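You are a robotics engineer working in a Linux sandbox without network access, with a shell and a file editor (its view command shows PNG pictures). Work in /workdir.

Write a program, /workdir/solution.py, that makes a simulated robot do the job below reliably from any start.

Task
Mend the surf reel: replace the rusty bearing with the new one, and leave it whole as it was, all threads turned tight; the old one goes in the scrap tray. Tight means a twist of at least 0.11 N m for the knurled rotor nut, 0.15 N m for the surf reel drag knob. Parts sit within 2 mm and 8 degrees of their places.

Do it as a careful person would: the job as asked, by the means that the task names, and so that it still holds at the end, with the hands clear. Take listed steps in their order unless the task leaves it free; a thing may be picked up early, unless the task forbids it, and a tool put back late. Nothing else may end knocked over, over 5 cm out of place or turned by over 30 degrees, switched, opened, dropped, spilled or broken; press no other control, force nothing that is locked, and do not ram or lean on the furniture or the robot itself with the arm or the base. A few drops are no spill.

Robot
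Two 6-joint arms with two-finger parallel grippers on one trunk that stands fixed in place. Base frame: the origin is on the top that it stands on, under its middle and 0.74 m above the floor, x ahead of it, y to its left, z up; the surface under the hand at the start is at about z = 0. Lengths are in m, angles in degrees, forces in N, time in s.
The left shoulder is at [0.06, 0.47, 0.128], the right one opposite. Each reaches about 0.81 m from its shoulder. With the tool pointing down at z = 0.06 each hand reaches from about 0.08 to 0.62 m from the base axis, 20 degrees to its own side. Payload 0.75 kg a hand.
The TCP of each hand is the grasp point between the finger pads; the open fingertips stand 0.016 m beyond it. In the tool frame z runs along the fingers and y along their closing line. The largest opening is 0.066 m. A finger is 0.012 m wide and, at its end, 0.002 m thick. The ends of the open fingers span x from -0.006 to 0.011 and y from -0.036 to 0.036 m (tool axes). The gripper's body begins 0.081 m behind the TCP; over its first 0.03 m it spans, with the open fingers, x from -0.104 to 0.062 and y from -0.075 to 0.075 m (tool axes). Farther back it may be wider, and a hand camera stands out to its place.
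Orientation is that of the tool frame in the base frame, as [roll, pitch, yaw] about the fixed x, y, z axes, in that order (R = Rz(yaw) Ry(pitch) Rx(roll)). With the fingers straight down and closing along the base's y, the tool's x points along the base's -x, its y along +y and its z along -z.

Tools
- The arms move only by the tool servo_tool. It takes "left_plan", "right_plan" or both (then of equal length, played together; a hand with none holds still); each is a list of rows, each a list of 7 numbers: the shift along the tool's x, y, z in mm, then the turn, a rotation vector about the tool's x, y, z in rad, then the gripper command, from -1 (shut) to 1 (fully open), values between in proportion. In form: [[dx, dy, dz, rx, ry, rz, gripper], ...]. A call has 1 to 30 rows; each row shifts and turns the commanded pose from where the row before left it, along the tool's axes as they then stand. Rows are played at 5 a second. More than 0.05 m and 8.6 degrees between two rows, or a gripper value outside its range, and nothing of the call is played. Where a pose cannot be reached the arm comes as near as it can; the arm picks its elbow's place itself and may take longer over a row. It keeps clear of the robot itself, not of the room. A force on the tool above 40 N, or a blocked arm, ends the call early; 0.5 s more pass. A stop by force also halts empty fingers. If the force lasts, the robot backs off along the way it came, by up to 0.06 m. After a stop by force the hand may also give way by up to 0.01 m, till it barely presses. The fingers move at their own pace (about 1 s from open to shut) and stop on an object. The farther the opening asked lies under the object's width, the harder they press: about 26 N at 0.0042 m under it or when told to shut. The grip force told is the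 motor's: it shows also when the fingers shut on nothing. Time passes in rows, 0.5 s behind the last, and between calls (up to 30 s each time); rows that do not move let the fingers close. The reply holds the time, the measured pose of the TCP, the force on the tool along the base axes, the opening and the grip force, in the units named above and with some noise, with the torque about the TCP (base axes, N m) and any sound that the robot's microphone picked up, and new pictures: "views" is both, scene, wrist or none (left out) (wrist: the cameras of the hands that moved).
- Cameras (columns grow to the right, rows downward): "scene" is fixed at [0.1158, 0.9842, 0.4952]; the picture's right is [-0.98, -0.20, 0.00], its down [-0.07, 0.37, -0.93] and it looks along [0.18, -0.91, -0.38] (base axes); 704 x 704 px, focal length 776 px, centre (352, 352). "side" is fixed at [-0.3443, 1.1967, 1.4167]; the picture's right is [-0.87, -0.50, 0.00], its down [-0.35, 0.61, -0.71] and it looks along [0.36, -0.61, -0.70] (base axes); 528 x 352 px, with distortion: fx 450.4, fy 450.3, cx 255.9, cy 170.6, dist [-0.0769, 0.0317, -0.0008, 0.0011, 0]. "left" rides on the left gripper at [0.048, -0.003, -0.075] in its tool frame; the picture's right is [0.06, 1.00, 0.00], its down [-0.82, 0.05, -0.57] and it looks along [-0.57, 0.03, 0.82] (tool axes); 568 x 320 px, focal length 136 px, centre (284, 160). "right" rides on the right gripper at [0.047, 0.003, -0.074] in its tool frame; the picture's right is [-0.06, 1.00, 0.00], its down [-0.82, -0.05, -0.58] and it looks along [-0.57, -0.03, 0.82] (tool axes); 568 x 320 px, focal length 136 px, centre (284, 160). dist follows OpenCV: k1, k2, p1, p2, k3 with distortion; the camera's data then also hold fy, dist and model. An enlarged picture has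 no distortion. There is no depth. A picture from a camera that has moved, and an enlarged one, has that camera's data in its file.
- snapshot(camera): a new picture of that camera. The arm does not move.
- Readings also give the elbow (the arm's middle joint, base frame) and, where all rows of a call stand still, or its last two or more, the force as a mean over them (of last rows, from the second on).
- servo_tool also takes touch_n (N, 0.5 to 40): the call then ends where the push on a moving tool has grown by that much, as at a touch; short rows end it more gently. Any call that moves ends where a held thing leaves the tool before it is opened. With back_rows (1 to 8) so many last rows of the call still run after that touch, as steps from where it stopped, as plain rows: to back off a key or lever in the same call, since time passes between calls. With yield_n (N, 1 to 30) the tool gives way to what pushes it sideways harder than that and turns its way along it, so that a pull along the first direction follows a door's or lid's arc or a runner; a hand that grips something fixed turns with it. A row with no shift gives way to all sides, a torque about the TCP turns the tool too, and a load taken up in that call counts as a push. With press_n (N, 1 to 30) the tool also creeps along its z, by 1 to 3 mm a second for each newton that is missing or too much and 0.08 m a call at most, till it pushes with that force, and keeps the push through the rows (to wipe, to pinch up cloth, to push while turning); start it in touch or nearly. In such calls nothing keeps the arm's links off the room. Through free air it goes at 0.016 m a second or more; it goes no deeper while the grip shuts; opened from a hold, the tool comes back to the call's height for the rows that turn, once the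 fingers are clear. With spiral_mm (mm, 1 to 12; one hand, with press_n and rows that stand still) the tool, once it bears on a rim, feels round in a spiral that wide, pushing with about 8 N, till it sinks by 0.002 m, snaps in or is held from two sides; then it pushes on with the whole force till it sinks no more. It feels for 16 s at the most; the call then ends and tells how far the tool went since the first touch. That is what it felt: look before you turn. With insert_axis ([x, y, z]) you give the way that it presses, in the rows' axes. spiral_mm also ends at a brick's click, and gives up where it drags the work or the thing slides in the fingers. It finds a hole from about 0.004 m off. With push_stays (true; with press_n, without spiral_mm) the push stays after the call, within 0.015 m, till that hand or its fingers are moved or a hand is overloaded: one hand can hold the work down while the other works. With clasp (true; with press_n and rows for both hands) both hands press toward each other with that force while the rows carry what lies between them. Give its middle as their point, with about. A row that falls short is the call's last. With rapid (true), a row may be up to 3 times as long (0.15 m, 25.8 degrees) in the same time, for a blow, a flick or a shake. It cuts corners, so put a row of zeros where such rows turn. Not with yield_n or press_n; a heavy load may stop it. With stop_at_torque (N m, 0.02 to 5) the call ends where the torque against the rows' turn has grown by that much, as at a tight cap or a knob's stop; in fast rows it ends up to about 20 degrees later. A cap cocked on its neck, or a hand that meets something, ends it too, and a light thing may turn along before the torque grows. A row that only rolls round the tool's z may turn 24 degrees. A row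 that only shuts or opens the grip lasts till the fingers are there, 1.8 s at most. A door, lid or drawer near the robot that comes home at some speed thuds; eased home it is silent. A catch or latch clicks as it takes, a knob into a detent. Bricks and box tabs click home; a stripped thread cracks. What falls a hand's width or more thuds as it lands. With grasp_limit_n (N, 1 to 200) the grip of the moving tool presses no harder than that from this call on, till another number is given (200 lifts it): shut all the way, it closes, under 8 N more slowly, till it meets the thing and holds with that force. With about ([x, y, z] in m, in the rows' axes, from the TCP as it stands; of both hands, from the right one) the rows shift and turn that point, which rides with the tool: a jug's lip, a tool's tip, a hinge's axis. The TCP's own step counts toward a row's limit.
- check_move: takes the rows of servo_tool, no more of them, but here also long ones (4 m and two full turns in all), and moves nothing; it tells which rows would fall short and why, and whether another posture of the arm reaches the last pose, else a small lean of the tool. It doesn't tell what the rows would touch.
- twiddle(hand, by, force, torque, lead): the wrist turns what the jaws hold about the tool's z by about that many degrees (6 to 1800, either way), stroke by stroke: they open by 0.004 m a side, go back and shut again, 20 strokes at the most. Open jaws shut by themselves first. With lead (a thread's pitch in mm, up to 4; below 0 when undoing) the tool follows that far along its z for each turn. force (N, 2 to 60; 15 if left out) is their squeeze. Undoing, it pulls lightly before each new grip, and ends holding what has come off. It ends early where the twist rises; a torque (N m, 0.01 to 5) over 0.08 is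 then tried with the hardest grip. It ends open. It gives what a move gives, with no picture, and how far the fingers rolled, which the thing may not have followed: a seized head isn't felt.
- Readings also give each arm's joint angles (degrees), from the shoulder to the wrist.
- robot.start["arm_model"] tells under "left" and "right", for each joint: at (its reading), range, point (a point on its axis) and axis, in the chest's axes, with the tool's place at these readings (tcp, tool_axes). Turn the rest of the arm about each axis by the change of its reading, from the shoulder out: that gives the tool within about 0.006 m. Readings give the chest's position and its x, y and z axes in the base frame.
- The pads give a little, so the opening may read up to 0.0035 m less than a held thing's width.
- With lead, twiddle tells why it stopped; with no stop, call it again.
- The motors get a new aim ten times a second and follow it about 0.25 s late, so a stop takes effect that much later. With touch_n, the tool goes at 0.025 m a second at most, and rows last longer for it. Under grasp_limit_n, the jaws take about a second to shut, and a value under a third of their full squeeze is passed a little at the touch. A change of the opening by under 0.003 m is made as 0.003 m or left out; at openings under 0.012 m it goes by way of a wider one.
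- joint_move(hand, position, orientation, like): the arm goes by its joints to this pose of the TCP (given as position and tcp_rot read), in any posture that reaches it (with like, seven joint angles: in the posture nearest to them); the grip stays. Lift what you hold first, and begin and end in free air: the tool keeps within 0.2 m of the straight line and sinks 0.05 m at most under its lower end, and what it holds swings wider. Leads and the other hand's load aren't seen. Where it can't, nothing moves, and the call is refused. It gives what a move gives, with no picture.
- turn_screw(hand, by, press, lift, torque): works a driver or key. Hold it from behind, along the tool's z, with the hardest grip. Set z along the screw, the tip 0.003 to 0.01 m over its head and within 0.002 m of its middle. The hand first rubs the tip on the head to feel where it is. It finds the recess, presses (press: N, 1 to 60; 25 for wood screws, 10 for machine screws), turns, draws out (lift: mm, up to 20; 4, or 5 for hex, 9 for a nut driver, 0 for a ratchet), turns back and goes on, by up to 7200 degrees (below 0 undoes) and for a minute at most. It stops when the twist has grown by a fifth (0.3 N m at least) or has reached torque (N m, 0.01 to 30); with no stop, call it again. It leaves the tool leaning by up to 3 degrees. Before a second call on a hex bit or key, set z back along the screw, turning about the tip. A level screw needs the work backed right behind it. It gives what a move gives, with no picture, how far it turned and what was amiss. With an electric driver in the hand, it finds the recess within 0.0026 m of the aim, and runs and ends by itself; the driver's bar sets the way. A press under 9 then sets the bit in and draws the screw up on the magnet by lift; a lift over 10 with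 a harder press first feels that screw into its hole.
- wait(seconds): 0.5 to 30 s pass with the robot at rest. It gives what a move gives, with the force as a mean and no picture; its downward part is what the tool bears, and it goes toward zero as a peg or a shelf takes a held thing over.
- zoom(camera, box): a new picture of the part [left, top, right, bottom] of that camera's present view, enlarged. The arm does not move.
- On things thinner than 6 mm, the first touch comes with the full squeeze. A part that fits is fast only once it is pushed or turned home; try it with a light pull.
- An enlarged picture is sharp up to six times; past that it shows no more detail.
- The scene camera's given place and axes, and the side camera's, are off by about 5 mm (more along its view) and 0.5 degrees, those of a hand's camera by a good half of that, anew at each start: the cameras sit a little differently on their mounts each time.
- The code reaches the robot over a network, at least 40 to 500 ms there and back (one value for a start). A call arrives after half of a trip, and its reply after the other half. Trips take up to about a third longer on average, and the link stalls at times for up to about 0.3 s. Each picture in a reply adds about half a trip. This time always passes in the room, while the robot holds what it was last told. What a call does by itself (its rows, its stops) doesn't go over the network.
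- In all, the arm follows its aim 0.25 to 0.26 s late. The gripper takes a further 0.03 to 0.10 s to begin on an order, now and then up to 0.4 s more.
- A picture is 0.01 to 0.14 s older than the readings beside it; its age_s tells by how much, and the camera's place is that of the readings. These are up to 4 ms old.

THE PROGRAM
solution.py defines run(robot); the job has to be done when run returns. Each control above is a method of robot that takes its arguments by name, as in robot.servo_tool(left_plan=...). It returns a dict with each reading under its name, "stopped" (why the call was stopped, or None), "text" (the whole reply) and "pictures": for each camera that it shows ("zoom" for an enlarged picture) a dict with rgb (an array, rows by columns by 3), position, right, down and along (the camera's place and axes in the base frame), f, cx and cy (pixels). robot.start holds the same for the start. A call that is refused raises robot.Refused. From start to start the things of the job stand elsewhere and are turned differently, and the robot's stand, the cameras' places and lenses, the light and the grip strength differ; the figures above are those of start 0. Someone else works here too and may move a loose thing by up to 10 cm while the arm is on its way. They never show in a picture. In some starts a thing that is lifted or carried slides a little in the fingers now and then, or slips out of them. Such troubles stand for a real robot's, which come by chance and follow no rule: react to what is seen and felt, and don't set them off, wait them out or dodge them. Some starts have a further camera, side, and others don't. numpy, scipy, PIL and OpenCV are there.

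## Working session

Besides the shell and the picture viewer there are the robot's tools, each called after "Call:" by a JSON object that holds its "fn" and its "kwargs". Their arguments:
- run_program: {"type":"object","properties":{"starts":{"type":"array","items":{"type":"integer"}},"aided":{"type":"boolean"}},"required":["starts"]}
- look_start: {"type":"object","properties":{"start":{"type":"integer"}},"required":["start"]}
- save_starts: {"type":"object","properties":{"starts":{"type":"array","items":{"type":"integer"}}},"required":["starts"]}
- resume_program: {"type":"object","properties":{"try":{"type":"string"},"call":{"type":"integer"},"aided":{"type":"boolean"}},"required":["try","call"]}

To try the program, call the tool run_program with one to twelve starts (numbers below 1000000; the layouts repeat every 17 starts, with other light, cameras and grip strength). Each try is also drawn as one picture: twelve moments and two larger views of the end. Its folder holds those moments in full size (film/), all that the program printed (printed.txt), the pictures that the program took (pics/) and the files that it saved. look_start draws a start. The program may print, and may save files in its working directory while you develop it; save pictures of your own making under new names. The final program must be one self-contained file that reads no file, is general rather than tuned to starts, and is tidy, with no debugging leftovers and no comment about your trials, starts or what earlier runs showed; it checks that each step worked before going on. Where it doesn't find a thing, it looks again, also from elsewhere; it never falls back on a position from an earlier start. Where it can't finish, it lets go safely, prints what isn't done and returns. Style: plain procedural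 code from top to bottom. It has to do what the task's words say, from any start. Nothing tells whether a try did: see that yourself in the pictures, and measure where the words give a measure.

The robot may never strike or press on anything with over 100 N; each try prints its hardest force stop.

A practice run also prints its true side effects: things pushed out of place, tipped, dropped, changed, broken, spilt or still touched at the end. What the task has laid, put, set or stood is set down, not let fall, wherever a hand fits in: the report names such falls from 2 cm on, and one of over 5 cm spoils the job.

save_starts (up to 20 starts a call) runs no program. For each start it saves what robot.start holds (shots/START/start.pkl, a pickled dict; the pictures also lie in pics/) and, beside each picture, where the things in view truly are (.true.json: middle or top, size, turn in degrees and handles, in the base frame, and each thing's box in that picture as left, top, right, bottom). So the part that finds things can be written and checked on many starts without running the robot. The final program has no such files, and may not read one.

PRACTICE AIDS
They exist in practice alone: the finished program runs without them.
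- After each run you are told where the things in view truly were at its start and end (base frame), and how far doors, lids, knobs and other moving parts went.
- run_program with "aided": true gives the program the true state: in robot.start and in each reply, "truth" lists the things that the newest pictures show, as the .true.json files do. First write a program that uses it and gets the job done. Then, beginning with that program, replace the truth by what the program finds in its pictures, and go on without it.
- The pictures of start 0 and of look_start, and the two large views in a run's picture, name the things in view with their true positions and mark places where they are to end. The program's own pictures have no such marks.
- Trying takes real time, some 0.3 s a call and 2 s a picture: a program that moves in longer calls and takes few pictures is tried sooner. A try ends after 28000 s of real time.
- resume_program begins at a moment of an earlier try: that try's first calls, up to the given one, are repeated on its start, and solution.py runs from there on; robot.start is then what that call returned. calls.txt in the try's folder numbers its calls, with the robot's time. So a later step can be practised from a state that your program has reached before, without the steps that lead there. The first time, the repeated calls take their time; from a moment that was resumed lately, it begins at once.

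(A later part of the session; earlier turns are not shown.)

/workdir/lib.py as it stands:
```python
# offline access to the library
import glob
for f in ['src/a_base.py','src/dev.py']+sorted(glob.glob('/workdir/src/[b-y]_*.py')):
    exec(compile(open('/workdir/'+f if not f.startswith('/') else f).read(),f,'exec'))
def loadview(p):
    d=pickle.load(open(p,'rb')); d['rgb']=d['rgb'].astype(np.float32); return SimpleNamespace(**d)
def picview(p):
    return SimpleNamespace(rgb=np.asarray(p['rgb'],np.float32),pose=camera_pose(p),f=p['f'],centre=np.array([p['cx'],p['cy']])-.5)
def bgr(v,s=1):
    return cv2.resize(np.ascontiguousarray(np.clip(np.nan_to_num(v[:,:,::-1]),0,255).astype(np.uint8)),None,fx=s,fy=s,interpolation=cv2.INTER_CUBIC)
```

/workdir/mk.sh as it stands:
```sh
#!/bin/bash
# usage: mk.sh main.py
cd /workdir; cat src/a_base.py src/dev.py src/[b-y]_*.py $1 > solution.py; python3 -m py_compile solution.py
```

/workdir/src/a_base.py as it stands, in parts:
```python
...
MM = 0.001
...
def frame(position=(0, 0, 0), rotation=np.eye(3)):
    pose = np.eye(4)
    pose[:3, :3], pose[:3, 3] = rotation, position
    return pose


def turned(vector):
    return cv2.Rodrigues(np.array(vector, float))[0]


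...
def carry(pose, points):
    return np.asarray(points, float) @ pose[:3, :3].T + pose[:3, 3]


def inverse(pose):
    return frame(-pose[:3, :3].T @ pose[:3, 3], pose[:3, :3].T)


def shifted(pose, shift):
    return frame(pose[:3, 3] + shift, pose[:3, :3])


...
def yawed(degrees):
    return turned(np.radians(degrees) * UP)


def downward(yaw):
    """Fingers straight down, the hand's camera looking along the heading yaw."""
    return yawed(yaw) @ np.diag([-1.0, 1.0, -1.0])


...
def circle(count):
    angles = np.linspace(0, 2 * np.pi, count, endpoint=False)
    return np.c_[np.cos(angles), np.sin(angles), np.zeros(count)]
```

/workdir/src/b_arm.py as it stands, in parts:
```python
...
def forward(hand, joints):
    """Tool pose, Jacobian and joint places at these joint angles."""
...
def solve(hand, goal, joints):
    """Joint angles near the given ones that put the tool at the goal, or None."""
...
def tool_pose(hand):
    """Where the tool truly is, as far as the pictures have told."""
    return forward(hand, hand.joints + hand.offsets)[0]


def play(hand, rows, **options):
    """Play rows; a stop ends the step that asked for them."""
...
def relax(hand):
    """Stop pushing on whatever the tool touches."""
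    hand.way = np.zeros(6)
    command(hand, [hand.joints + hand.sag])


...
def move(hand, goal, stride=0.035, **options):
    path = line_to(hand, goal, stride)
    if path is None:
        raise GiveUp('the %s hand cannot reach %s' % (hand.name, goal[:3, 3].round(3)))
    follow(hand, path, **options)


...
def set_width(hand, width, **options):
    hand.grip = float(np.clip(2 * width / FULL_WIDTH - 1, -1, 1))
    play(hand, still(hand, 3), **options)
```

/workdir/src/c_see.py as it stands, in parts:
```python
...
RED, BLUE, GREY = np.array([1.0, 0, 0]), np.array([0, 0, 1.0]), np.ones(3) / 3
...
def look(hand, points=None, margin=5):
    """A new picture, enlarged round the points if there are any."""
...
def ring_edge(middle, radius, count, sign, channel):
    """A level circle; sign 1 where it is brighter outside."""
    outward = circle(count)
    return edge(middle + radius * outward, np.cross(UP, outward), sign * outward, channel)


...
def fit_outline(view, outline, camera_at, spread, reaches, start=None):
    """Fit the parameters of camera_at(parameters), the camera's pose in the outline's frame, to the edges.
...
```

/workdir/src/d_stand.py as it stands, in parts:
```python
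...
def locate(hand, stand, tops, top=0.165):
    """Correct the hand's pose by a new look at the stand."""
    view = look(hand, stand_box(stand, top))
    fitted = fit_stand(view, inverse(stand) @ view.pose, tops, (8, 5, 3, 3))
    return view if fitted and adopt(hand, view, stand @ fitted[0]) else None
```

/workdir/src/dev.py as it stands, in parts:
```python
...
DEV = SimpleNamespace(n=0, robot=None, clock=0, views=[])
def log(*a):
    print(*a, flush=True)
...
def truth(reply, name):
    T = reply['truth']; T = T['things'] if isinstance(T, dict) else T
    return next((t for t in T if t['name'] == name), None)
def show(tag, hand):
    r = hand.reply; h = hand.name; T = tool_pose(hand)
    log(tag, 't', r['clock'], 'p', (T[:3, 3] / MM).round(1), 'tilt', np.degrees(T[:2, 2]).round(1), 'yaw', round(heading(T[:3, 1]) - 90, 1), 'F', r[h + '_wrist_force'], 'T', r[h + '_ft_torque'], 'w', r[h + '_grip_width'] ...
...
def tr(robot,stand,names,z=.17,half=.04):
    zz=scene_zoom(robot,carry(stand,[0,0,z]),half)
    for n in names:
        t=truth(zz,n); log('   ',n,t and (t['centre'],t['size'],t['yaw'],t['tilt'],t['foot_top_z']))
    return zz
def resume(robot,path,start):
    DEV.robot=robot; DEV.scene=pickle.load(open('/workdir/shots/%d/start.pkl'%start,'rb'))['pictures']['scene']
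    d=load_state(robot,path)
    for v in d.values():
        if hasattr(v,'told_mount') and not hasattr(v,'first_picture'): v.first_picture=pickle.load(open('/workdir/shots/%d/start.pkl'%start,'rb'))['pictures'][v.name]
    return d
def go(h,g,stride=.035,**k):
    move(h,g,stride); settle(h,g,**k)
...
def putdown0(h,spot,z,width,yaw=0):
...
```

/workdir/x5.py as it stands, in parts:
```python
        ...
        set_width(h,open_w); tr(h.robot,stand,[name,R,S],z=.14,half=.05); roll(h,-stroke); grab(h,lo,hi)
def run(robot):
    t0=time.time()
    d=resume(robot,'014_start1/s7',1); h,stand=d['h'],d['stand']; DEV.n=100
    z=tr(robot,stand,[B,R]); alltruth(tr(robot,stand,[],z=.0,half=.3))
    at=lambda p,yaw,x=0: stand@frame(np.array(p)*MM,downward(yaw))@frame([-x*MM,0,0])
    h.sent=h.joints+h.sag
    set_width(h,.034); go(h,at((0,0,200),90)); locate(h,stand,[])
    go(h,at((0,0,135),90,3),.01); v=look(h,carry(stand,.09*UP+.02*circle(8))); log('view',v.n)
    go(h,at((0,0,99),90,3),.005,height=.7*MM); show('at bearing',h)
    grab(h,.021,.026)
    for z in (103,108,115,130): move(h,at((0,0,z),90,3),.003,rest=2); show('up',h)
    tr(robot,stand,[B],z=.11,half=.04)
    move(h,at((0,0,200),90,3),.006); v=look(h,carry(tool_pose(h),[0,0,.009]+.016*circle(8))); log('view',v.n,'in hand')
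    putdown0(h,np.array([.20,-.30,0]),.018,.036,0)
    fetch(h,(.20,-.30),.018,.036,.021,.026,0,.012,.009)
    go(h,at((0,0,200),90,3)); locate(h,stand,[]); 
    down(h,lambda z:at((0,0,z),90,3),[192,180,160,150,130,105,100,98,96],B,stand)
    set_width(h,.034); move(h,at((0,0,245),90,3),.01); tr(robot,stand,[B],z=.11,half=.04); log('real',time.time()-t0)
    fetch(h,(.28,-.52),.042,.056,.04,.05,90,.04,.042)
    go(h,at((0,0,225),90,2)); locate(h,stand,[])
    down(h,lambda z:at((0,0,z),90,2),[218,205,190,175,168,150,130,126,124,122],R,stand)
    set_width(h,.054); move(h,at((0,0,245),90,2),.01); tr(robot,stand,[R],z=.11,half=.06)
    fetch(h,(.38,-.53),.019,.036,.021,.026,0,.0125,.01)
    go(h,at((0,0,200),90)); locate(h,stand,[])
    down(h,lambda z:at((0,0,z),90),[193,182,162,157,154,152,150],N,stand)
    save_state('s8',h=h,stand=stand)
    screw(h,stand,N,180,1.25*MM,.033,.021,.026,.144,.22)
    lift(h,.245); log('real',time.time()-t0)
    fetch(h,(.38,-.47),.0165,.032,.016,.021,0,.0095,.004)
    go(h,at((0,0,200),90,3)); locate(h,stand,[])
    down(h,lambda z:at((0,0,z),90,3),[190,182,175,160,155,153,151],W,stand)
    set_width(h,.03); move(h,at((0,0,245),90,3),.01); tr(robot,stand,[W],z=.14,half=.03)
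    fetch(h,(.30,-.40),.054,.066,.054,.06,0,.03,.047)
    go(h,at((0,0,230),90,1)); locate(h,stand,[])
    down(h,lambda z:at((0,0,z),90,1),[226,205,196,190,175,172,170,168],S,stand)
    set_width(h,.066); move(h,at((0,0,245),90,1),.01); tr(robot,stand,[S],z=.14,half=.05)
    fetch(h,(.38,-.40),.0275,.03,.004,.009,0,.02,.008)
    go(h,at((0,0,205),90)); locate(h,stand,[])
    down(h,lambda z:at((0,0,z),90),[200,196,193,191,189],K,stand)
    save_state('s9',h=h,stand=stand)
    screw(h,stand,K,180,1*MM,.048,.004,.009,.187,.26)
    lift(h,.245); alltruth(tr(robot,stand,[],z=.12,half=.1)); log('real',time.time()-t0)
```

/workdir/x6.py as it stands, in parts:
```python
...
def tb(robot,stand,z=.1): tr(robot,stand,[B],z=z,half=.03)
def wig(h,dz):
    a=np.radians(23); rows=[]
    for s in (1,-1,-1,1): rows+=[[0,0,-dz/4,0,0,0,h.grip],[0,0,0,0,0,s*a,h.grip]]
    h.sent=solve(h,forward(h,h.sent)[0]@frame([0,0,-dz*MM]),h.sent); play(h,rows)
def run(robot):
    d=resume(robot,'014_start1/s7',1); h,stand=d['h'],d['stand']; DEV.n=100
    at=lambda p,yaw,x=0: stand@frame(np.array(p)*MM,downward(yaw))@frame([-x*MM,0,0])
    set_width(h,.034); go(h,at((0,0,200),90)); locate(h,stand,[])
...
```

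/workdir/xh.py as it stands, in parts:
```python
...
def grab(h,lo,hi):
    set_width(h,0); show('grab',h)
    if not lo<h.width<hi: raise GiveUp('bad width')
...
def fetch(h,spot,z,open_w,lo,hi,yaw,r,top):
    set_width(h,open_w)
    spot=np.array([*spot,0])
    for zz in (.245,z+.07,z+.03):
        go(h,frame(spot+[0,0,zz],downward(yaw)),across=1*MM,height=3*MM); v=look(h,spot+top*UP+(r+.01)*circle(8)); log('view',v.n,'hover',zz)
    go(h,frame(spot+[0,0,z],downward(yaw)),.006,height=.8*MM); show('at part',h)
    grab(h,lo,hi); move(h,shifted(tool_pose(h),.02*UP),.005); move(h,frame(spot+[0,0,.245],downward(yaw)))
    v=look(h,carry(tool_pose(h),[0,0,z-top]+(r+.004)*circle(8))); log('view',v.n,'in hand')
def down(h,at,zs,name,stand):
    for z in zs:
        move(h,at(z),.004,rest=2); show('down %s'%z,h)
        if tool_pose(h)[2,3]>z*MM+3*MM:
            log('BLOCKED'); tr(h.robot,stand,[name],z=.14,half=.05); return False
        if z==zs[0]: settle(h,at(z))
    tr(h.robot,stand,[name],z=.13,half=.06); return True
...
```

```bash
cd /workdir; cat runs/022_start1/printed.txt | cut -c1-200 | head -32
```

```text
settled 1 [ 0.4 -0.1 -1.1] [-0.2 -0.3 -0. ]
stand fit 101 44 96 0 [-0.8  0.5 -0.5] [-0.08 -0.44 -0.08]
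settled 0 [ 0.1  0.1 -0.9] [-0.2  0.3 -0.1]
settled 0 [0.2 0.2 0.2] [ 0.1 -0.  -0.1]
grab t 496.7 p [ 290.7 -180.2   98.1] tilt [-0.1 -0.2] yaw -268.4 F [-1.7, -0.3, 6.7] T [-0.11, 0.01, 0.03] w 0.0226 33.0  []
pull 0 t 499.1 p [ 290.2 -180.3   98.8] tilt [-0.6 -0.2] yaw -267.5 F [-0.2, 0.8, -3.7] T [0.12, -0.05, 0.09] w 0.0226 32.7  []
    rusty bearing ([0.29, -0.18, 0.087], [0.024, 0.024, 0.009], -89.0, 0, [0.082, 0.091])
pull 1 t 501.9 p [ 290.2 -180.4  100.7] tilt [-0.7 -0.4] yaw -267.4 F [2.2, 3.4, -4.3] T [0.03, 0.0, 0.11] w 0.0226 33.0  []
    rusty bearing ([0.29, -0.18, 0.089], [0.024, 0.024, 0.009], -89.0, 1, [0.084, 0.093])
pull 2 t 504.9 p [ 290.4 -180.4  104.2] tilt [-0.9 -0.7] yaw -267.8 F [1.0, 1.8, -3.6] T [0.01, 0.02, 0.04] w 0.0226 32.6  []
    rusty bearing ([0.29, -0.18, 0.092], [0.024, 0.024, 0.009], -90.0, 1, [0.087, 0.097])
pull 3 t 507.9 p [ 290.2 -180.4  107.2] tilt [-1.1 -1. ] yaw -267.7 F [2.4, 4.5, -5.2] T [0.08, -0.03, 0.08] w 0.0226 33.7  []
    rusty bearing ([0.29, -0.18, 0.095], [0.024, 0.024, 0.009], -90.0, 1, [0.09, 0.1])
pull 4 t 510.9 p [ 290.2 -180.1  111.3] tilt [-1.1 -1.1] yaw -267.3 F [3.2, 4.7, -6.8] T [0.06, -0.01, 0.1] w 0.0226 33.4  []
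    rusty bearing ([0.29, -0.18, 0.099], [0.024, 0.024, 0.009], -89.0, 1, [0.094, 0.104])
released
    rusty bearing ([0.29, -0.18, 0.099], [0.024, 0.024, 0.009], -89.0, 1, [0.094, 0.104])
settled 1 [0.  0.3 0. ] [-0.1  0.1 -0.1]
grab t 521.3 p [ 290.2 -180.3  108.9] tilt [-0.1  0. ] yaw -268.2 F [0.1, 2.1, 0.1] T [-0.05, 0.08, -0.01] w 0.0226 33.1  []
pull 5 t 523.7 p [ 290.3 -180.6  110.6] tilt [-0.1  0.1] yaw -267.3 F [3.3, 4.1, -4.3] T [0.07, -0.06, 0.08] w 0.0226 32.9  []
    rusty bearing ([0.29, -0.18, 0.101], [0.024, 0.024, 0.009], -89.0, 1, [0.096, 0.106])
pull 6 t 526.6 p [ 290.1 -180.7  115. ] tilt [-0.1 -0. ] yaw -267.1 F [0.8, 4.3, -7.8] T [0.07, -0.07, 0.07] w 0.0226 33.2  []
    rusty bearing ([0.29, -0.18, 0.105], [0.024, 0.024, 0.009], -89.0, 1, [0.1, 0.11])
pull 7 t 529.4 p [ 290.2 -180.5  119.5] tilt [-0.2 -0. ] yaw -267.3 F [3.1, 2.6, -5.6] T [-0.01, 0.02, 0.04] w 0.0226 33.0  []
    rusty bearing ([0.29, -0.18, 0.11], [0.024, 0.024, 0.009], -89.0, 1, [0.105, 0.115])
pull 8 t 532.4 p [ 289.9 -180.5  124.4] tilt [ 0.1 -0.1] yaw -267.3 F [1.1, 4.2, -8.0] T [0.08, -0.03, 0.07] w 0.0226 33.1  []
    rusty bearing ([0.29, -0.18, 0.115], [0.024, 0.024, 0.009], -89.0, 1, [0.11, 0.119])
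released
    rusty bearing ([0.29, -0.18, 0.115], [0.024, 0.024, 0.009], -89.0, 1, [0.11, 0.119])
settled 1 [-0.1  0.1  0.2] [-0.  -0.   0.1]
grab t 542.6 p [ 290.4 -179.   125.6] tilt [-0.2  0.3] yaw -268.3 F [-0.2, 2.0, -0.4] T [-0.06, 0.09, 0.0] w 0.0226 32.6  []
pull 9 t 545.1 p [ 290.5 -179.   130.6] tilt [-0.2  0.3] yaw -267.7 F [0.8, 0.5, -3.6] T [0.03, 0.03, 0.08] w 0.0226 32.6  []
```

```bash
cd /workdir
python3 - <<'EOF'
head=open('xh.py').read()
head+='''
def wig(h,dz):
    a=np.radians(23); rows=[]
    for s in (1,-1,-1,1): rows+=[[0,0,-dz/4,0,0,0,h.grip],[0,0,0,0,0,s*a,h.grip]]
    h.sent=solve(h,forward(h,h.sent)[0]@frame([0,0,-dz*MM]),h.sent); play(h,rows)
NB='new bearing'
'''
open('xh.py','w').write(head)
s=open('x5.py').read().split('def run(')[1]
tail=s[s.index("    fetch(h,(.28,-.52)"):]
open('x5.py','w').write(head+'''
def run(robot):
    t0=time.time()
    d=resume(robot,'014_start1/s7',1); h,stand=d['h'],d['stand']; DEV.n=100
    at=lambda p,yaw,x=0: stand@frame(np.array(p)*MM,downward(yaw))@frame([-x*MM,0,0])
    set_width(h,.034); go(h,at((0,0,200),90)); locate(h,stand,[])
    go(h,at((0,0,110),90,1),.01); go(h,at((0,0,98.5),90,1),.004,height=.7*MM)
    grab(h,.021,.026)
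    while tool_pose(h)[2,3]<.156: wig(h,6); show('pull',h)
    move(h,at((0,0,245),90,1),.006); v=look(h,carry(tool_pose(h),[0,0,.009]+.016*circle(8))); log('view',v.n,'in hand')
    move(h,frame([.29,.01,.245],downward(0))); look(h); look(h,np.array([.29,.01,0])+.08*circle(8))
    putdown0(h,np.array([.29,.01,0]),.021,.036,0)
    set_width(h,.036)
    nb=np.array([.483,-.168,0]); lean=turned([0,np.radians(25),0])@downward(0)
    go(h,frame(nb+[0,0,.245],downward(0)),across=2*MM,height=4*MM); v=look(h,nb+.05*circle(8)); log('view',v.n)
    g=frame(nb+[0,0,.0025],lean)@frame([-.002,0,-.016])
    go(h,g@frame([0,0,-.16]),across=2*MM,height=4*MM); v=look(h,nb+.03*circle(8)); log('view',v.n)
    go(h,g@frame([0,0,-.03]),.02); v=look(h,nb+.02*circle(8)); log('view',v.n)
    go(h,g,.006); show('at nb',h); look(h,nb+.02*circle(8)); grab(h,.021,.026)
    move(h,g@frame([0,0,-.2]),.02); look(h,carry(tool_pose(h),[0,0,.009]+.016*circle(8)))
    g=shifted(g,[-.083,-.13,0]); move(h,g@frame([0,0,-.2])); go(h,shifted(g,[0,0,.01]),.02)
    for dz in (.003,0,-.002,-.004,-.006):
        move(h,shifted(g,[0,0,dz]),.004,rest=2); show('down',h)
        if h.reply[h.name+'_wrist_force'][2]>5: break
    set_width(h,.04); move(h,shifted(g,[0,0,.1]),.02)
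    t=truth(look(h) and h.robot.snapshot(camera='right'),NB); log(t)
    fetch(h,(t['centre'][0]+.0015,t['centre'][1]+.0005),.018,.036,.021,.026,0,.012,.009)
    go(h,at((0,0,200),90,1)); locate(h,stand,[]); 
    down(h,lambda z:at((0,0,z),90,1),[192,180,160,155,150,146,140],NB,stand)
    for k in range(14):
        wig(h,-6); show('push',h)
        if h.reply['right_wrist_force'][2]>14: break
    tr(robot,stand,[NB],z=.1,half=.04); relax(h)
    set_width(h,.034); move(h,at((0,0,245),90,1),.01); tr(robot,stand,[NB],z=.11,half=.04); log('real',time.time()-t0)
'''+tail)
EOF
./mk.sh x5.py
```

```text
(no output)
```

Call:
{"fn": "resume_program", "kwargs": {"try": "014_start1", "call": 273, "aided": true}}

```text
start 1: the program crashed; ended at 537 s after 26 calls; force stops 0; side effects: sr worn is still touched; picture: runs/023_start1/film.png
truly, at the start (base frame, m): new bearing middle [0.482, -0.169, 0.005], turned 61.0 degrees; reel rotor middle [0.275, -0.18, 0.114], turned -90.0 degrees; surf reel spool middle [0.29, -0.18, 0.141], turned -90.0 degrees; surf reel drag knob middle [0.29, -0.18, 0.169], turned -90.0 degrees; scrap top [0.29, 0.01, 0.004], turned -90.0 degrees; yellow ferrule cap middle [0.345, 0.56, 0.009], turned 90.0 degrees; winding check middle [0.245, 0.56, 0.005], turned -90.0 degrees; tapered fore grip middle [0.375, 0.63, 0.017], turned -90.0 degrees; red lock nut middle [0.245, 0.63, 0.007], turned 90.0 degrees; reel seat middle [0.375, 0.7, 0.037], turned -90.0 degrees; scrap tray middle [0.29, 0.01, 0.012], turned -90.0 degrees
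truly, at the end (base frame, m): new bearing middle [0.482, -0.169, 0.005], turned 61.0 degrees; reel rotor middle [0.266, -0.524, 0.032], turned -93.0 degrees; surf reel spool middle [0.298, -0.399, 0.024], turned -173.0 degrees; knurled rotor nut middle [0.379, -0.532, 0.005], turned 150.0 degrees; surf reel drag knob middle [0.377, -0.399, 0.009], turned -1.0 degrees; rusty bearing middle [0.29, -0.182, 0.242], turned -91.0 degrees; scrap top [0.29, 0.01, 0.004], turned -90.0 degrees; scrap tray middle [0.29, 0.01, 0.012], turned -90.0 degrees; yellow ferrule cap middle [0.345, 0.56, 0.009], turned 90.0 degrees; winding check middle [0.245, 0.56, 0.005], turned -90.0 degrees; tapered fore grip middle [0.375, 0.63, 0.017], turned -90.0 degrees; red lock nut middle [0.245, 0.63, 0.007], turned 90.0 degrees; reel seat middle [0.375, 0.7, 0.037], turned -90.0 degrees; leaflet middle [0.541, 0.131, 0.133], turned -89.0 degrees
settled 3 [-0.  -0.4  0.7] [ 0.  -0.5 -0. ]
stand fit 101 47 89 0 [-0.4  0.2 -0.4] [-0.04 -0.34 -0.05]
settled 0 [-0.1  0.3 -0.6] [-0.1 -0.   0.1]
settled 3 [ 0.3 -0.3  0.2] [0.2 0.4 0.1]
grab t 502.9 p [ 290.6 -179.3   98.1] tilt [ 0.2 -0.2] yaw -268.4 F [-4.9, -3.8, 1.8] T [0.04, -0.01, 0.01] w 0.0226 33.1  []
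pull t 505.3 p [ 291.  -179.8  100. ] tilt [-0.1 -0.4] yaw -267.5 F [-2.0, -1.6, -2.6] T [0.05, 0.04, 0.08] w 0.0226 33.4  []
pull t 507.8 p [ 290.9 -179.8  102.8] tilt [-0.3 -0.7] yaw -267.4 F [-1.4, 0.6, -4.2] T [0.0, -0.02, 0.09] w 0.0226 33.1  []
pull t 510.3 p [ 290.9 -180.1  107.4] tilt [-0.6 -1. ] yaw -267.5 F [-0.7, 0.9, -4.8] T [-0.02, 0.02, 0.07] w 0.0226 33.0  []
pull t 512.7 p [ 290.9 -179.6  112.1] tilt [-0.5 -1.1] yaw -267.3 F [-0.8, -0.7, -6.3] T [0.05, -0.04, 0.11] w 0.0226 33.1  []
pull t 515.2 p [ 291.1 -179.8  118.2] tilt [-0.6 -1.1] yaw -267.9 F [-2.2, -1.1, -7.6] T [0.06, -0.01, 0.06] w 0.0226 33.1  []
pull t 517.7 p [ 291.1 -179.8  124.3] tilt [-0.6 -1.1] yaw -267.7 F [-2.2, -0.9, -5.8] T [0.09, -0.02, 0.08] w 0.0226 33.2  []
pull t 520.1 p [ 291.1 -179.6  129.8] tilt [-0.5 -1.1] yaw -267.7 F [-1.3, -1.3, -6.7] T [0.07, -0.04, 0.06] w 0.0226 32.9  []
pull t 522.6 p [ 291.1 -179.5  136.3] tilt [-0.8 -1.1] yaw -267.6 F [-2.7, 0.1, -5.0] T [0.04, 0.0, 0.05] w 0.0226 33.2  []
pull t 525.1 p [ 291.1 -179.6  142.2] tilt [-0.7 -1.2] yaw -267.8 F [-1.0, -2.2, -8.5] T [0.07, -0.03, 0.03] w 0.0226 33.0  []
pull t 527.6 p [ 291.  -179.4  147.9] tilt [-0.7 -1.2] yaw -267.8 F [-1.5, -0.2, -7.6] T [0.02, 0.0, 0.1] w 0.0226 32.8  []
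pull t 530.1 p [ 292.9 -179.8  154.8] tilt [-0.6 -1. ] yaw -268.2 F [-0.4, -0.2, -2.3] T [-0.01, 0.03, 0.01] w 0.0226 32.7  []
pull t 532.5 p [ 293.1 -178.9  160.7] tilt [-0.4 -1.1] yaw -268.2 F [-0.6, 0.0, -2.2] T [0.01, 0.01, -0.02] w 0.0226 33.2  []
view 102 in hand
Traceback (most recent call last):
  File "solution.py", line 652, in run
    move(h,frame([.29,.01,.245],downward(0))); look(h); look(h,np.array([.29,.01,0])+.08*circle(8))
    ~~~~^^^^^^^^^^^^^^^^^^^^^^^^^^^^^^^^^^^^^
  File "solution.py", line 296, in move
    raise GiveUp('the %s hand cannot reach %s' % (hand.name, goal[:3, 3].round(3)))
<run_path>.GiveUp: the right hand cannot reach [0.29  0.01  0.245]
```

```bash
cd /workdir; grep -v -E '^(settled|view|stand fit)' runs/023_start1/printed.txt | cut -c1-170 | head -110
```

```text
grab t 502.9 p [ 290.6 -179.3   98.1] tilt [ 0.2 -0.2] yaw -268.4 F [-4.9, -3.8, 1.8] T [0.04, -0.01, 0.01] w 0.0226 33.1  []
pull t 505.3 p [ 291.  -179.8  100. ] tilt [-0.1 -0.4] yaw -267.5 F [-2.0, -1.6, -2.6] T [0.05, 0.04, 0.08] w 0.0226 33.4  []
pull t 507.8 p [ 290.9 -179.8  102.8] tilt [-0.3 -0.7] yaw -267.4 F [-1.4, 0.6, -4.2] T [0.0, -0.02, 0.09] w 0.0226 33.1  []
pull t 510.3 p [ 290.9 -180.1  107.4] tilt [-0.6 -1. ] yaw -267.5 F [-0.7, 0.9, -4.8] T [-0.02, 0.02, 0.07] w 0.0226 33.0  []
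pull t 512.7 p [ 290.9 -179.6  112.1] tilt [-0.5 -1.1] yaw -267.3 F [-0.8, -0.7, -6.3] T [0.05, -0.04, 0.11] w 0.0226 33.1  []
pull t 515.2 p [ 291.1 -179.8  118.2] tilt [-0.6 -1.1] yaw -267.9 F [-2.2, -1.1, -7.6] T [0.06, -0.01, 0.06] w 0.0226 33.1  []
pull t 517.7 p [ 291.1 -179.8  124.3] tilt [-0.6 -1.1] yaw -267.7 F [-2.2, -0.9, -5.8] T [0.09, -0.02, 0.08] w 0.0226 33.2  []
pull t 520.1 p [ 291.1 -179.6  129.8] tilt [-0.5 -1.1] yaw -267.7 F [-1.3, -1.3, -6.7] T [0.07, -0.04, 0.06] w 0.0226 32.9  []
pull t 522.6 p [ 291.1 -179.5  136.3] tilt [-0.8 -1.1] yaw -267.6 F [-2.7, 0.1, -5.0] T [0.04, 0.0, 0.05] w 0.0226 33.2  []
pull t 525.1 p [ 291.1 -179.6  142.2] tilt [-0.7 -1.2] yaw -267.8 F [-1.0, -2.2, -8.5] T [0.07, -0.03, 0.03] w 0.0226 33.0  []
pull t 527.6 p [ 291.  -179.4  147.9] tilt [-0.7 -1.2] yaw -267.8 F [-1.5, -0.2, -7.6] T [0.02, 0.0, 0.1] w 0.0226 32.8  []
pull t 530.1 p [ 292.9 -179.8  154.8] tilt [-0.6 -1. ] yaw -268.2 F [-0.4, -0.2, -2.3] T [-0.01, 0.03, 0.01] w 0.0226 32.7  []
pull t 532.5 p [ 293.1 -178.9  160.7] tilt [-0.4 -1.1] yaw -268.2 F [-0.6, 0.0, -2.2] T [0.01, 0.01, -0.02] w 0.0226 33.2  []
Traceback (most recent call last):
  File "solution.py", line 652, in run
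    move(h,frame([.29,.01,.245],downward(0))); look(h); look(h,np.array([.29,.01,0])+.08*circle(8))
    ~~~~^^^^^^^^^^^^^^^^^^^^^^^^^^^^^^^^^^^^^
  File "solution.py", line 296, in move
    raise GiveUp('the %s hand cannot reach %s' % (hand.name, goal[:3, 3].round(3)))
<run_path>.GiveUp: the right hand cannot reach [0.29  0.01  0.245]
```

```bash
cd /workdir && python3 - <<'EOF'
s=open('x5.py').read()
s=s.replace("    move(h,frame([.29,.01,.245],downward(0))); look(h); look(h,np.array([.29,.01,0])+.08*circle(8))\n    putdown0(h,np.array([.29,.01,0]),.021,.036,0)","    putdown0(h,np.array([.21,-.34,0]),.017,.036,0)")
s=s.replace("nb+[0,0,.245]","nb+[0,0,.22]")
open('x5.py','w').write(s)
EOF
./mk.sh x5.py
```

```text
(no output)
```

Call:
{"fn": "resume_program", "kwargs": {"try": "014_start1", "call": 273, "aided": true}}

```text
start 1: the program crashed; ended at 544 s after 29 calls; force stops 0; side effects: none; picture: runs/024_start1/film.png
truly, at the start (base frame, m): new bearing middle [0.482, -0.169, 0.005], turned 61.0 degrees; reel rotor middle [0.275, -0.18, 0.114], turned -90.0 degrees; surf reel spool middle [0.29, -0.18, 0.141], turned -90.0 degrees; surf reel drag knob middle [0.29, -0.18, 0.169], turned -90.0 degrees; scrap top [0.29, 0.01, 0.004], turned -90.0 degrees; yellow ferrule cap middle [0.345, 0.56, 0.009], turned 90.0 degrees; winding check middle [0.245, 0.56, 0.005], turned -90.0 degrees; tapered fore grip middle [0.375, 0.63, 0.017], turned -90.0 degrees; red lock nut middle [0.245, 0.63, 0.007], turned 90.0 degrees; reel seat middle [0.375, 0.7, 0.037], turned -90.0 degrees; scrap tray middle [0.29, 0.01, 0.012], turned -90.0 degrees
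truly, at the end (base frame, m): new bearing middle [0.482, -0.169, 0.005], turned 61.0 degrees; reel rotor middle [0.266, -0.524, 0.032], turned -93.0 degrees; surf reel spool middle [0.298, -0.399, 0.024], turned -173.0 degrees; knurled rotor nut middle [0.379, -0.532, 0.005], turned 150.0 degrees; surf reel drag knob middle [0.377, -0.399, 0.009], turned -1.0 degrees; rusty bearing middle [0.209, -0.331, 0.005], turned 173.0 degrees; scrap top [0.29, 0.01, 0.004], turned -90.0 degrees; yellow ferrule cap middle [0.345, 0.56, 0.009], turned 90.0 degrees; winding check middle [0.245, 0.56, 0.005], turned -90.0 degrees; tapered fore grip middle [0.375, 0.63, 0.017], turned -90.0 degrees; red lock nut middle [0.245, 0.63, 0.007], turned 90.0 degrees; scrap tray middle [0.29, 0.01, 0.012], turned -90.0 degrees; reel seat middle [0.375, 0.7, 0.037], turned -90.0 degrees
 [-0.4 -1.2] yaw -267.0 F [2.8, 3.1, -6.2] T [0.07, 0.02, 0.05] w 0.0226 33.0  []
pull t 517.6 p [ 290.5 -180.6  128.4] tilt [-0.5 -1.2] yaw -267.1 F [1.8, 3.5, -6.5] T [0.07, -0.05, 0.06] w 0.0226 33.3  []
pull t 520.1 p [ 290.3 -180.3  133.9] tilt [-0.6 -1.3] yaw -266.9 F [3.0, 4.3, -5.7] T [0.01, -0.01, 0.09] w 0.0226 33.1  []
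pull t 522.5 p [ 290.7 -180.4  139.4] tilt [-0.6 -1.3] yaw -267.1 F [1.6, 2.2, -7.3] T [0.06, 0.02, 0.11] w 0.0226 33.1  []
pull t 525.0 p [ 290.5 -180.6  145.5] tilt [-0.6 -1.3] yaw -266.9 F [0.1, 1.3, -8.5] T [0.1, -0.02, 0.08] w 0.0226 33.3  []
pull t 527.5 p [ 290.5 -180.4  151.1] tilt [-0.8 -1.5] yaw -267.6 F [1.0, 1.6, -6.2] T [0.06, -0.02, 0.03] w 0.0226 32.6  []
pull t 529.9 p [ 291.2 -180.9  158.6] tilt [-0.7 -1.5] yaw -267.8 F [-0.4, -0.1, -2.3] T [0.08, -0.03, 0.01] w 0.0226 33.0  []
view 102 in hand
settled 3 [-1.6 -1.   2.2] [ 0.2 -0.4  0.2]
STOPPED t 543.9 p [ 210.  -340.7  107.3] tilt [-0.  -0.2] yaw 0.0 F [0.2, 1.2, 1.9] T [-0.04, 0.07, 0.0] w 0.0 25.9 stopped in row 4 (right hand): the held thing left the tool; the commanded pose is now the measured one ['heard: thud', 'stopped in row 4 (right hand): the held thing left the tool; the commanded pose is now the measured one']
Traceback (most recent call last):
  File "solution.py", line 652, in run
    putdown0(h,np.array([.21,-.34,0]),.017,.036,0)
    ~~~~~~~~^^^^^^^^^^^^^^^^^^^^^^^^^^^^^^^^^^^^^^
  File "solution.py", line 143, in putdown0
    go(h,frame(spot+[0,0,z+.012],downward(yaw)),across=1*MM)
    ~~^^^^^^^^^^^^^^^^^^^^^^^^^^^^^^^^^^^^^^^^^^^^^^^^^^^^^^
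  File "solution.py", line 134, in go
    move(h,g,stride); settle(h,g,**k)
    ~~~~^^^^^^^^^^^^
  File "solution.py", line 297, in move
    follow(hand, path, **options)
    ~~~~~~^^^^^^^^^^^^^^^^^^^^^^^
  File "solution.py", line 246, in follow
    command(hand, aims, rest, **options)
    ~~~~~~~^^^^^^^^^^^^^^^^^^^^^^^^^^^^^
  File "solution.py", line 234, in command
    play(hand, rows + still(hand, rest), **options)
    ~~~~^^^^^^^^^^^^^^^^^^^^^^^^^^^^^^^^^^^^^^^^^^^
  File "solution.py", line 220, in play
    raise Setback(hand.reply['stopped'] or 'the arm fell short')
<run_path>.Setback: stopped in row 4 (right hand): the held thing left the tool; the commanded pose is now the measured one
```

```bash
cd /workdir; grep -v -E '^(settled|view|stand fit|pull)' runs/024_start1/printed.txt | cut -c1-150 | head -100
```

```text
grab t 500.4 p [ 290.5 -180.2   98.1] tilt [ 0.2 -0.3] yaw -267.6 F [-0.5, -1.1, 6.5] T [-0.11, 0.15, 0.05] w 0.0226 33.1  []
STOPPED t 543.9 p [ 210.  -340.7  107.3] tilt [-0.  -0.2] yaw 0.0 F [0.2, 1.2, 1.9] T [-0.04, 0.07, 0.0] w 0.0 25.9 stopped in row 4 (right hand): the
Traceback (most recent call last):
  File "solution.py", line 652, in run
    putdown0(h,np.array([.21,-.34,0]),.017,.036,0)
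    ~~~~~~~~^^^^^^^^^^^^^^^^^^^^^^^^^^^^^^^^^^^^^^
  File "solution.py", line 143, in putdown0
    go(h,frame(spot+[0,0,z+.012],downward(yaw)),across=1*MM)
    ~~^^^^^^^^^^^^^^^^^^^^^^^^^^^^^^^^^^^^^^^^^^^^^^^^^^^^^^
  File "solution.py", line 134, in go
    move(h,g,stride); settle(h,g,**k)
    ~~~~^^^^^^^^^^^^
  File "solution.py", line 297, in move
    follow(hand, path, **options)
    ~~~~~~^^^^^^^^^^^^^^^^^^^^^^^
  File "solution.py", line 246, in follow
    command(hand, aims, rest, **options)
    ~~~~~~~^^^^^^^^^^^^^^^^^^^^^^^^^^^^^
  File "solution.py", line 234, in command
    play(hand, rows + still(hand, rest), **options)
    ~~~~^^^^^^^^^^^^^^^^^^^^^^^^^^^^^^^^^^^^^^^^^^^
  File "solution.py", line 220, in play
    raise Setback(hand.reply['stopped'] or 'the arm fell short')
<run_path>.Setback: stopped in row 4 (right hand): the held thing left the tool; the commanded pose is now the measured one
```

```bash
cd /workdir && python3 - <<'EOF'
exec(open('lib.py').read())
a=loadview('runs/023_start1/views/102.pkl'); b=loadview('runs/024_start1/views/102.pkl')
cv2.imwrite('v/a.png',np.hstack([bgr(a.rgb,1.3),bgr(b.rgb,1.3)]))
EOF
cat runs/024_start1/calls.txt | tail -8
```

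```text
295 529.9 s servo_tool
296 534.0 s servo_tool
297 534.3 s zoom
298 538.5 s servo_tool
299 539.8 s servo_tool
300 541.0 s servo_tool
301 542.2 s servo_tool
302 543.9 s servo_tool
```

View /workdir/v/a.png

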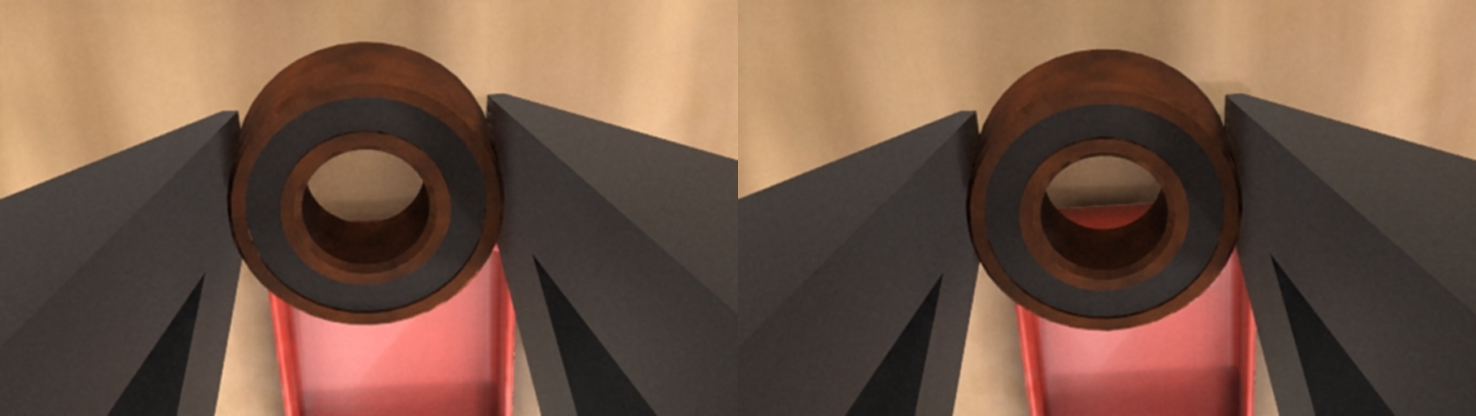

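```bash
cd /workdir && python3 - <<'EOF'
exec(open('lib.py').read())
for p in ('023','024'):
    v=loadview('runs/%s_start1/views/102.pkl'%p)
    cam=v.mount
    # bearing frame = tool frame flipped (z up)
    flip=frame([0.001,0,0.008],np.diag([1.,-1,-1]))
    c0=inverse(flip)@cam
    ol=np.vstack([ring_edge(np.zeros(3),10.6*MM,40,1,RED-BLUE),ring_edge(np.zeros(3),7.3*MM,40,-1,RED-BLUE)])
    st,good,cov=fit_outline(v,ol,lambda s:shifted(c0,-s),[3*MM]*3,(20,12,8,4,3))
    print(p,(carry(flip,st)/MM).round(2),good.mean(),np.sqrt(np.diag(cov))/MM)
EOF
grep -i -E "heard|left the tool" runs/*/printed.txt | cut -c1-200 | head
```

```text
023 [ 1.38 -0.06  8.52] 0.4625 [0.0917 0.0322 0.1855]
024 [ 0.74 -0.04  8.56] 0.4375 [0.0999 0.0324 0.1907]
runs/012_start1/printed.txt:stopped stopped in row 9 (right hand): the held thing left the tool; the commanded pose is now the measured one []
runs/013_start1/printed.txt:stopped stopped in row 9 (right hand): the held thing left the tool; the commanded pose is now the measured one []
runs/013_start1/printed.txt:stopped stopped in row 4 (right hand): the held thing left the tool; the commanded pose is now the measured one []
runs/017_start1/printed.txt:stopped stopped in row 6 (right hand): the held thing left the tool; the commanded pose is now the measured one []
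runs/017_start1/printed.txt:<run_path>.Setback: stopped in row 6 (right hand): the held thing left the tool; the commanded pose is now the measured one
runs/020_start1/printed.txt:stopped stopped in row 2 (right hand): the held thing left the tool; the commanded pose is now the measured one []
runs/020_start1/printed.txt:<run_path>.Setback: stopped in row 2 (right hand): the held thing left the tool; the commanded pose is now the measured one
runs/024_start1/printed.txt:STOPPED t 543.9 p [ 210.  -340.7  107.3] tilt [-0.  -0.2] yaw 0.0 F [0.2, 1.2, 1.9] T [-0.04, 0.07, 0.0] w 0.0 25.9 stopped in row 4 (right hand): the held thing left the t
runs/024_start1/printed.txt:<run_path>.Setback: stopped in row 4 (right hand): the held thing left the tool; the commanded pose is now the measured one
```

```bash
cd /workdir && python3 - <<'EOF'
s=open('x5.py').read()
s=s.replace("    putdown0(h,np.array([.21,-.34,0]),.017,.036,0)","    try: putdown0(h,np.array([.21,-.34,0]),.017,.036,0)\n    except Setback: move(h,frame([.21,-.34,.245],downward(0)))")
open('x5.py','w').write(s)
EOF
./mk.sh x5.py
```

```text
(no output)
```

Call:
{"fn": "resume_program", "kwargs": {"try": "014_start1", "call": 273, "aided": true}}

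```text
start 1: the program crashed; ended at 570 s after 46 calls; force stops 0; side effects: none; picture: runs/025_start1/film.png
truly, at the start (base frame, m): new bearing middle [0.482, -0.169, 0.005], turned 61.0 degrees; reel rotor middle [0.275, -0.18, 0.114], turned -90.0 degrees; surf reel spool middle [0.29, -0.18, 0.141], turned -90.0 degrees; surf reel drag knob middle [0.29, -0.18, 0.169], turned -90.0 degrees; scrap top [0.29, 0.01, 0.004], turned -90.0 degrees; yellow ferrule cap middle [0.345, 0.56, 0.009], turned 90.0 degrees; winding check middle [0.245, 0.56, 0.005], turned -90.0 degrees; tapered fore grip middle [0.375, 0.63, 0.017], turned -90.0 degrees; red lock nut middle [0.245, 0.63, 0.007], turned 90.0 degrees; reel seat middle [0.375, 0.7, 0.037], turned -90.0 degrees; scrap tray middle [0.29, 0.01, 0.012], turned -90.0 degrees
truly, at the end (base frame, m): new bearing middle [0.482, -0.169, 0.005], turned 61.0 degrees; reel rotor middle [0.266, -0.524, 0.032], turned -93.0 degrees; red shim washer middle [0.377, -0.47, 0.002], turned 177.0 degrees; surf reel spool middle [0.298, -0.399, 0.024], turned -173.0 degrees; knurled rotor nut middle [0.379, -0.532, 0.005], turned 150.0 degrees; surf reel drag knob middle [0.377, -0.399, 0.009], turned -1.0 degrees; rusty bearing middle [0.209, -0.338, 0.005], turned 178.0 degrees; scrap top [0.29, 0.01, 0.004], turned -90.0 degrees; leaflet middle [0.541, 0.131, 0.133], turned -89.0 degrees; scrap tray middle [0.29, 0.01, 0.012], turned -90.0 degrees; yellow ferrule cap middle [0.345, 0.56, 0.009], turned 90.0 degrees; winding check middle [0.245, 0.56, 0.005], turned -90.0 degrees; tapered fore grip middle [0.375, 0.63, 0.017], turned -90.0 degrees; red lock nut middle [0.245, 0.63,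 0.007], turned 90.0 degrees; reel seat middle [0.375, 0.7, 0.037], turned -90.0 degrees
0.4 -1. ] yaw -266.9 F [3.2, 3.3, -8.3] T [0.08, -0.05, 0.13] w 0.0226 32.4  []
pull t 512.7 p [ 290.3 -180.3  116.4] tilt [-0.4 -1.1] yaw -266.7 F [2.5, 4.1, -7.9] T [0.09, -0.11, 0.11] w 0.0226 33.0  []
pull t 515.1 p [ 290.2 -180.1  122.1] tilt [-0.5 -1.1] yaw -266.6 F [3.6, 3.6, -12.4] T [0.16, -0.13, 0.13] w 0.0226 33.1  []
pull t 517.7 p [ 290.3 -180.4  128.1] tilt [-0.4 -1.1] yaw -266.8 F [2.7, 3.1, -8.1] T [0.08, -0.05, 0.11] w 0.0226 33.1  []
pull t 520.2 p [ 290.4 -180.4  134. ] tilt [-0.6 -1.2] yaw -266.8 F [2.9, 3.6, -6.8] T [0.01, -0.01, 0.13] w 0.0226 33.2  []
pull t 522.7 p [ 290.5 -180.4  139.7] tilt [-0.5 -1.3] yaw -266.8 F [3.2, 3.0, -7.6] T [0.01, -0.03, 0.09] w 0.0226 32.9  []
pull t 525.1 p [ 290.4 -180.6  145.7] tilt [-0.7 -1.3] yaw -266.9 F [0.7, 2.3, -8.0] T [0.08, -0.05, 0.06] w 0.0226 33.2  []
pull t 527.7 p [ 290.7 -180.4  151.8] tilt [-0.8 -1.5] yaw -267.5 F [1.9, 0.6, -4.3] T [0.02, -0.02, 0.0] w 0.0226 33.0  []
pull t 530.1 p [ 290.6 -180.9  158.5] tilt [-0.7 -1.5] yaw -267.7 F [-0.4, 0.3, -1.1] T [0.05, -0.04, -0.03] w 0.0226 33.1  []
view 102 in hand
settled 3 [-0.9 -1.   1.7] [ 0.2 -0.3 -0. ]
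settled 2 [0.  0.1 0.2] [ 0.5 -0.5 -0.1]
down t 549.0 p [ 209.9 -339.8   24.2] tilt [0.  0.1] yaw 0.2 F [0.2, -0.3, 1.3] T [-0.07, 0.03, 0.04] w 0.0226 32.9  []
down t 550.6 p [ 209.7 -339.7   20.4] tilt [-0.1 -0. ] yaw -0.1 F [0.2, -0.5, 1.0] T [-0.04, 0.06, 0.02] w 0.0226 32.7  []
down t 552.1 p [ 210.2 -340.1   17.2] tilt [0.1 0.1] yaw -0.0 F [0.0, 1.0, 1.1] T [-0.08, 0.07, 0.03] w 0.0226 33.4  []
down t 553.5 p [ 210.4 -339.7   16.2] tilt [0.1 0.1] yaw -0.0 F [0.9, -0.3, 7.0] T [-0.04, 0.13, 0.03] w 0.0226 32.6  []
settled 1 [-0.4 -0.5  1.5] [-0.1 -0.1 -0. ]
settled 3 [-0.5 -0.2 -1. ] [-0.1  0.3  0.4]
view 104
Traceback (most recent call last):
  File "solution.py", line 658, in run
    go(h,g@frame([0,0,-.16]),across=2*MM,height=4*MM); v=look(h,nb+.03*circle(8)); log('view',v.n)
    ~~^^^^^^^^^^^^^^^^^^^^^^^^^^^^^^^^^^^^^^^^^^^^^^^
  File "solution.py", line 134, in go
    move(h,g,stride); settle(h,g,**k)
    ~~~~^^^^^^^^^^^^
  File "solution.py", line 296, in move
    raise GiveUp('the %s hand cannot reach %s' % (hand.name, goal[:3, 3].round(3)))
<run_path>.GiveUp: the right hand cannot reach [ 0.559 -0.168  0.161]
```

```bash
cd /workdir; grep -v -E '^(settled|view|stand fit|pull)' runs/025_start1/printed.txt | cut -c1-150 | head -100
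```

```text
grab t 500.4 p [ 290.5 -180.1   98.1] tilt [ 0.2 -0.3] yaw -267.5 F [-1.1, -1.2, 7.0] T [-0.09, 0.13, 0.04] w 0.0226 32.6  []
down t 549.0 p [ 209.9 -339.8   24.2] tilt [0.  0.1] yaw 0.2 F [0.2, -0.3, 1.3] T [-0.07, 0.03, 0.04] w 0.0226 32.9  []
down t 550.6 p [ 209.7 -339.7   20.4] tilt [-0.1 -0. ] yaw -0.1 F [0.2, -0.5, 1.0] T [-0.04, 0.06, 0.02] w 0.0226 32.7  []
down t 552.1 p [ 210.2 -340.1   17.2] tilt [0.1 0.1] yaw -0.0 F [0.0, 1.0, 1.1] T [-0.08, 0.07, 0.03] w 0.0226 33.4  []
down t 553.5 p [ 210.4 -339.7   16.2] tilt [0.1 0.1] yaw -0.0 F [0.9, -0.3, 7.0] T [-0.04, 0.13, 0.03] w 0.0226 32.6  []
Traceback (most recent call last):
  File "solution.py", line 658, in run
    go(h,g@frame([0,0,-.16]),across=2*MM,height=4*MM); v=look(h,nb+.03*circle(8)); log('view',v.n)
    ~~^^^^^^^^^^^^^^^^^^^^^^^^^^^^^^^^^^^^^^^^^^^^^^^
  File "solution.py", line 134, in go
    move(h,g,stride); settle(h,g,**k)
    ~~~~^^^^^^^^^^^^
  File "solution.py", line 296, in move
    raise GiveUp('the %s hand cannot reach %s' % (hand.name, goal[:3, 3].round(3)))
<run_path>.GiveUp: the right hand cannot reach [ 0.559 -0.168  0.161]
```

```bash
cd /workdir && python3 - <<'EOF'
s=open('x5.py').read()
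s=s.replace("lean=turned([0,np.radians(25),0])@downward(0)","lean=yawed(-45)@turned([0,np.radians(25),0])@downward(0)")
s=s.replace("g@frame([0,0,-.16])","shifted(g,[0,0,.15])").replace("move(h,g@frame([0,0,-.2]),.02)","move(h,shifted(g,[0,0,.16]),.02)").replace("move(h,g@frame([0,0,-.2]))","move(h,shifted(g,[0,0,.16]))").replace("g=shifted(g,[-.083,-.13,0])","g=shifted(g,[-.02,-.13,0])")
open('x5.py','w').write(s)
EOF
./mk.sh x5.py
```

```text
(no output)
```

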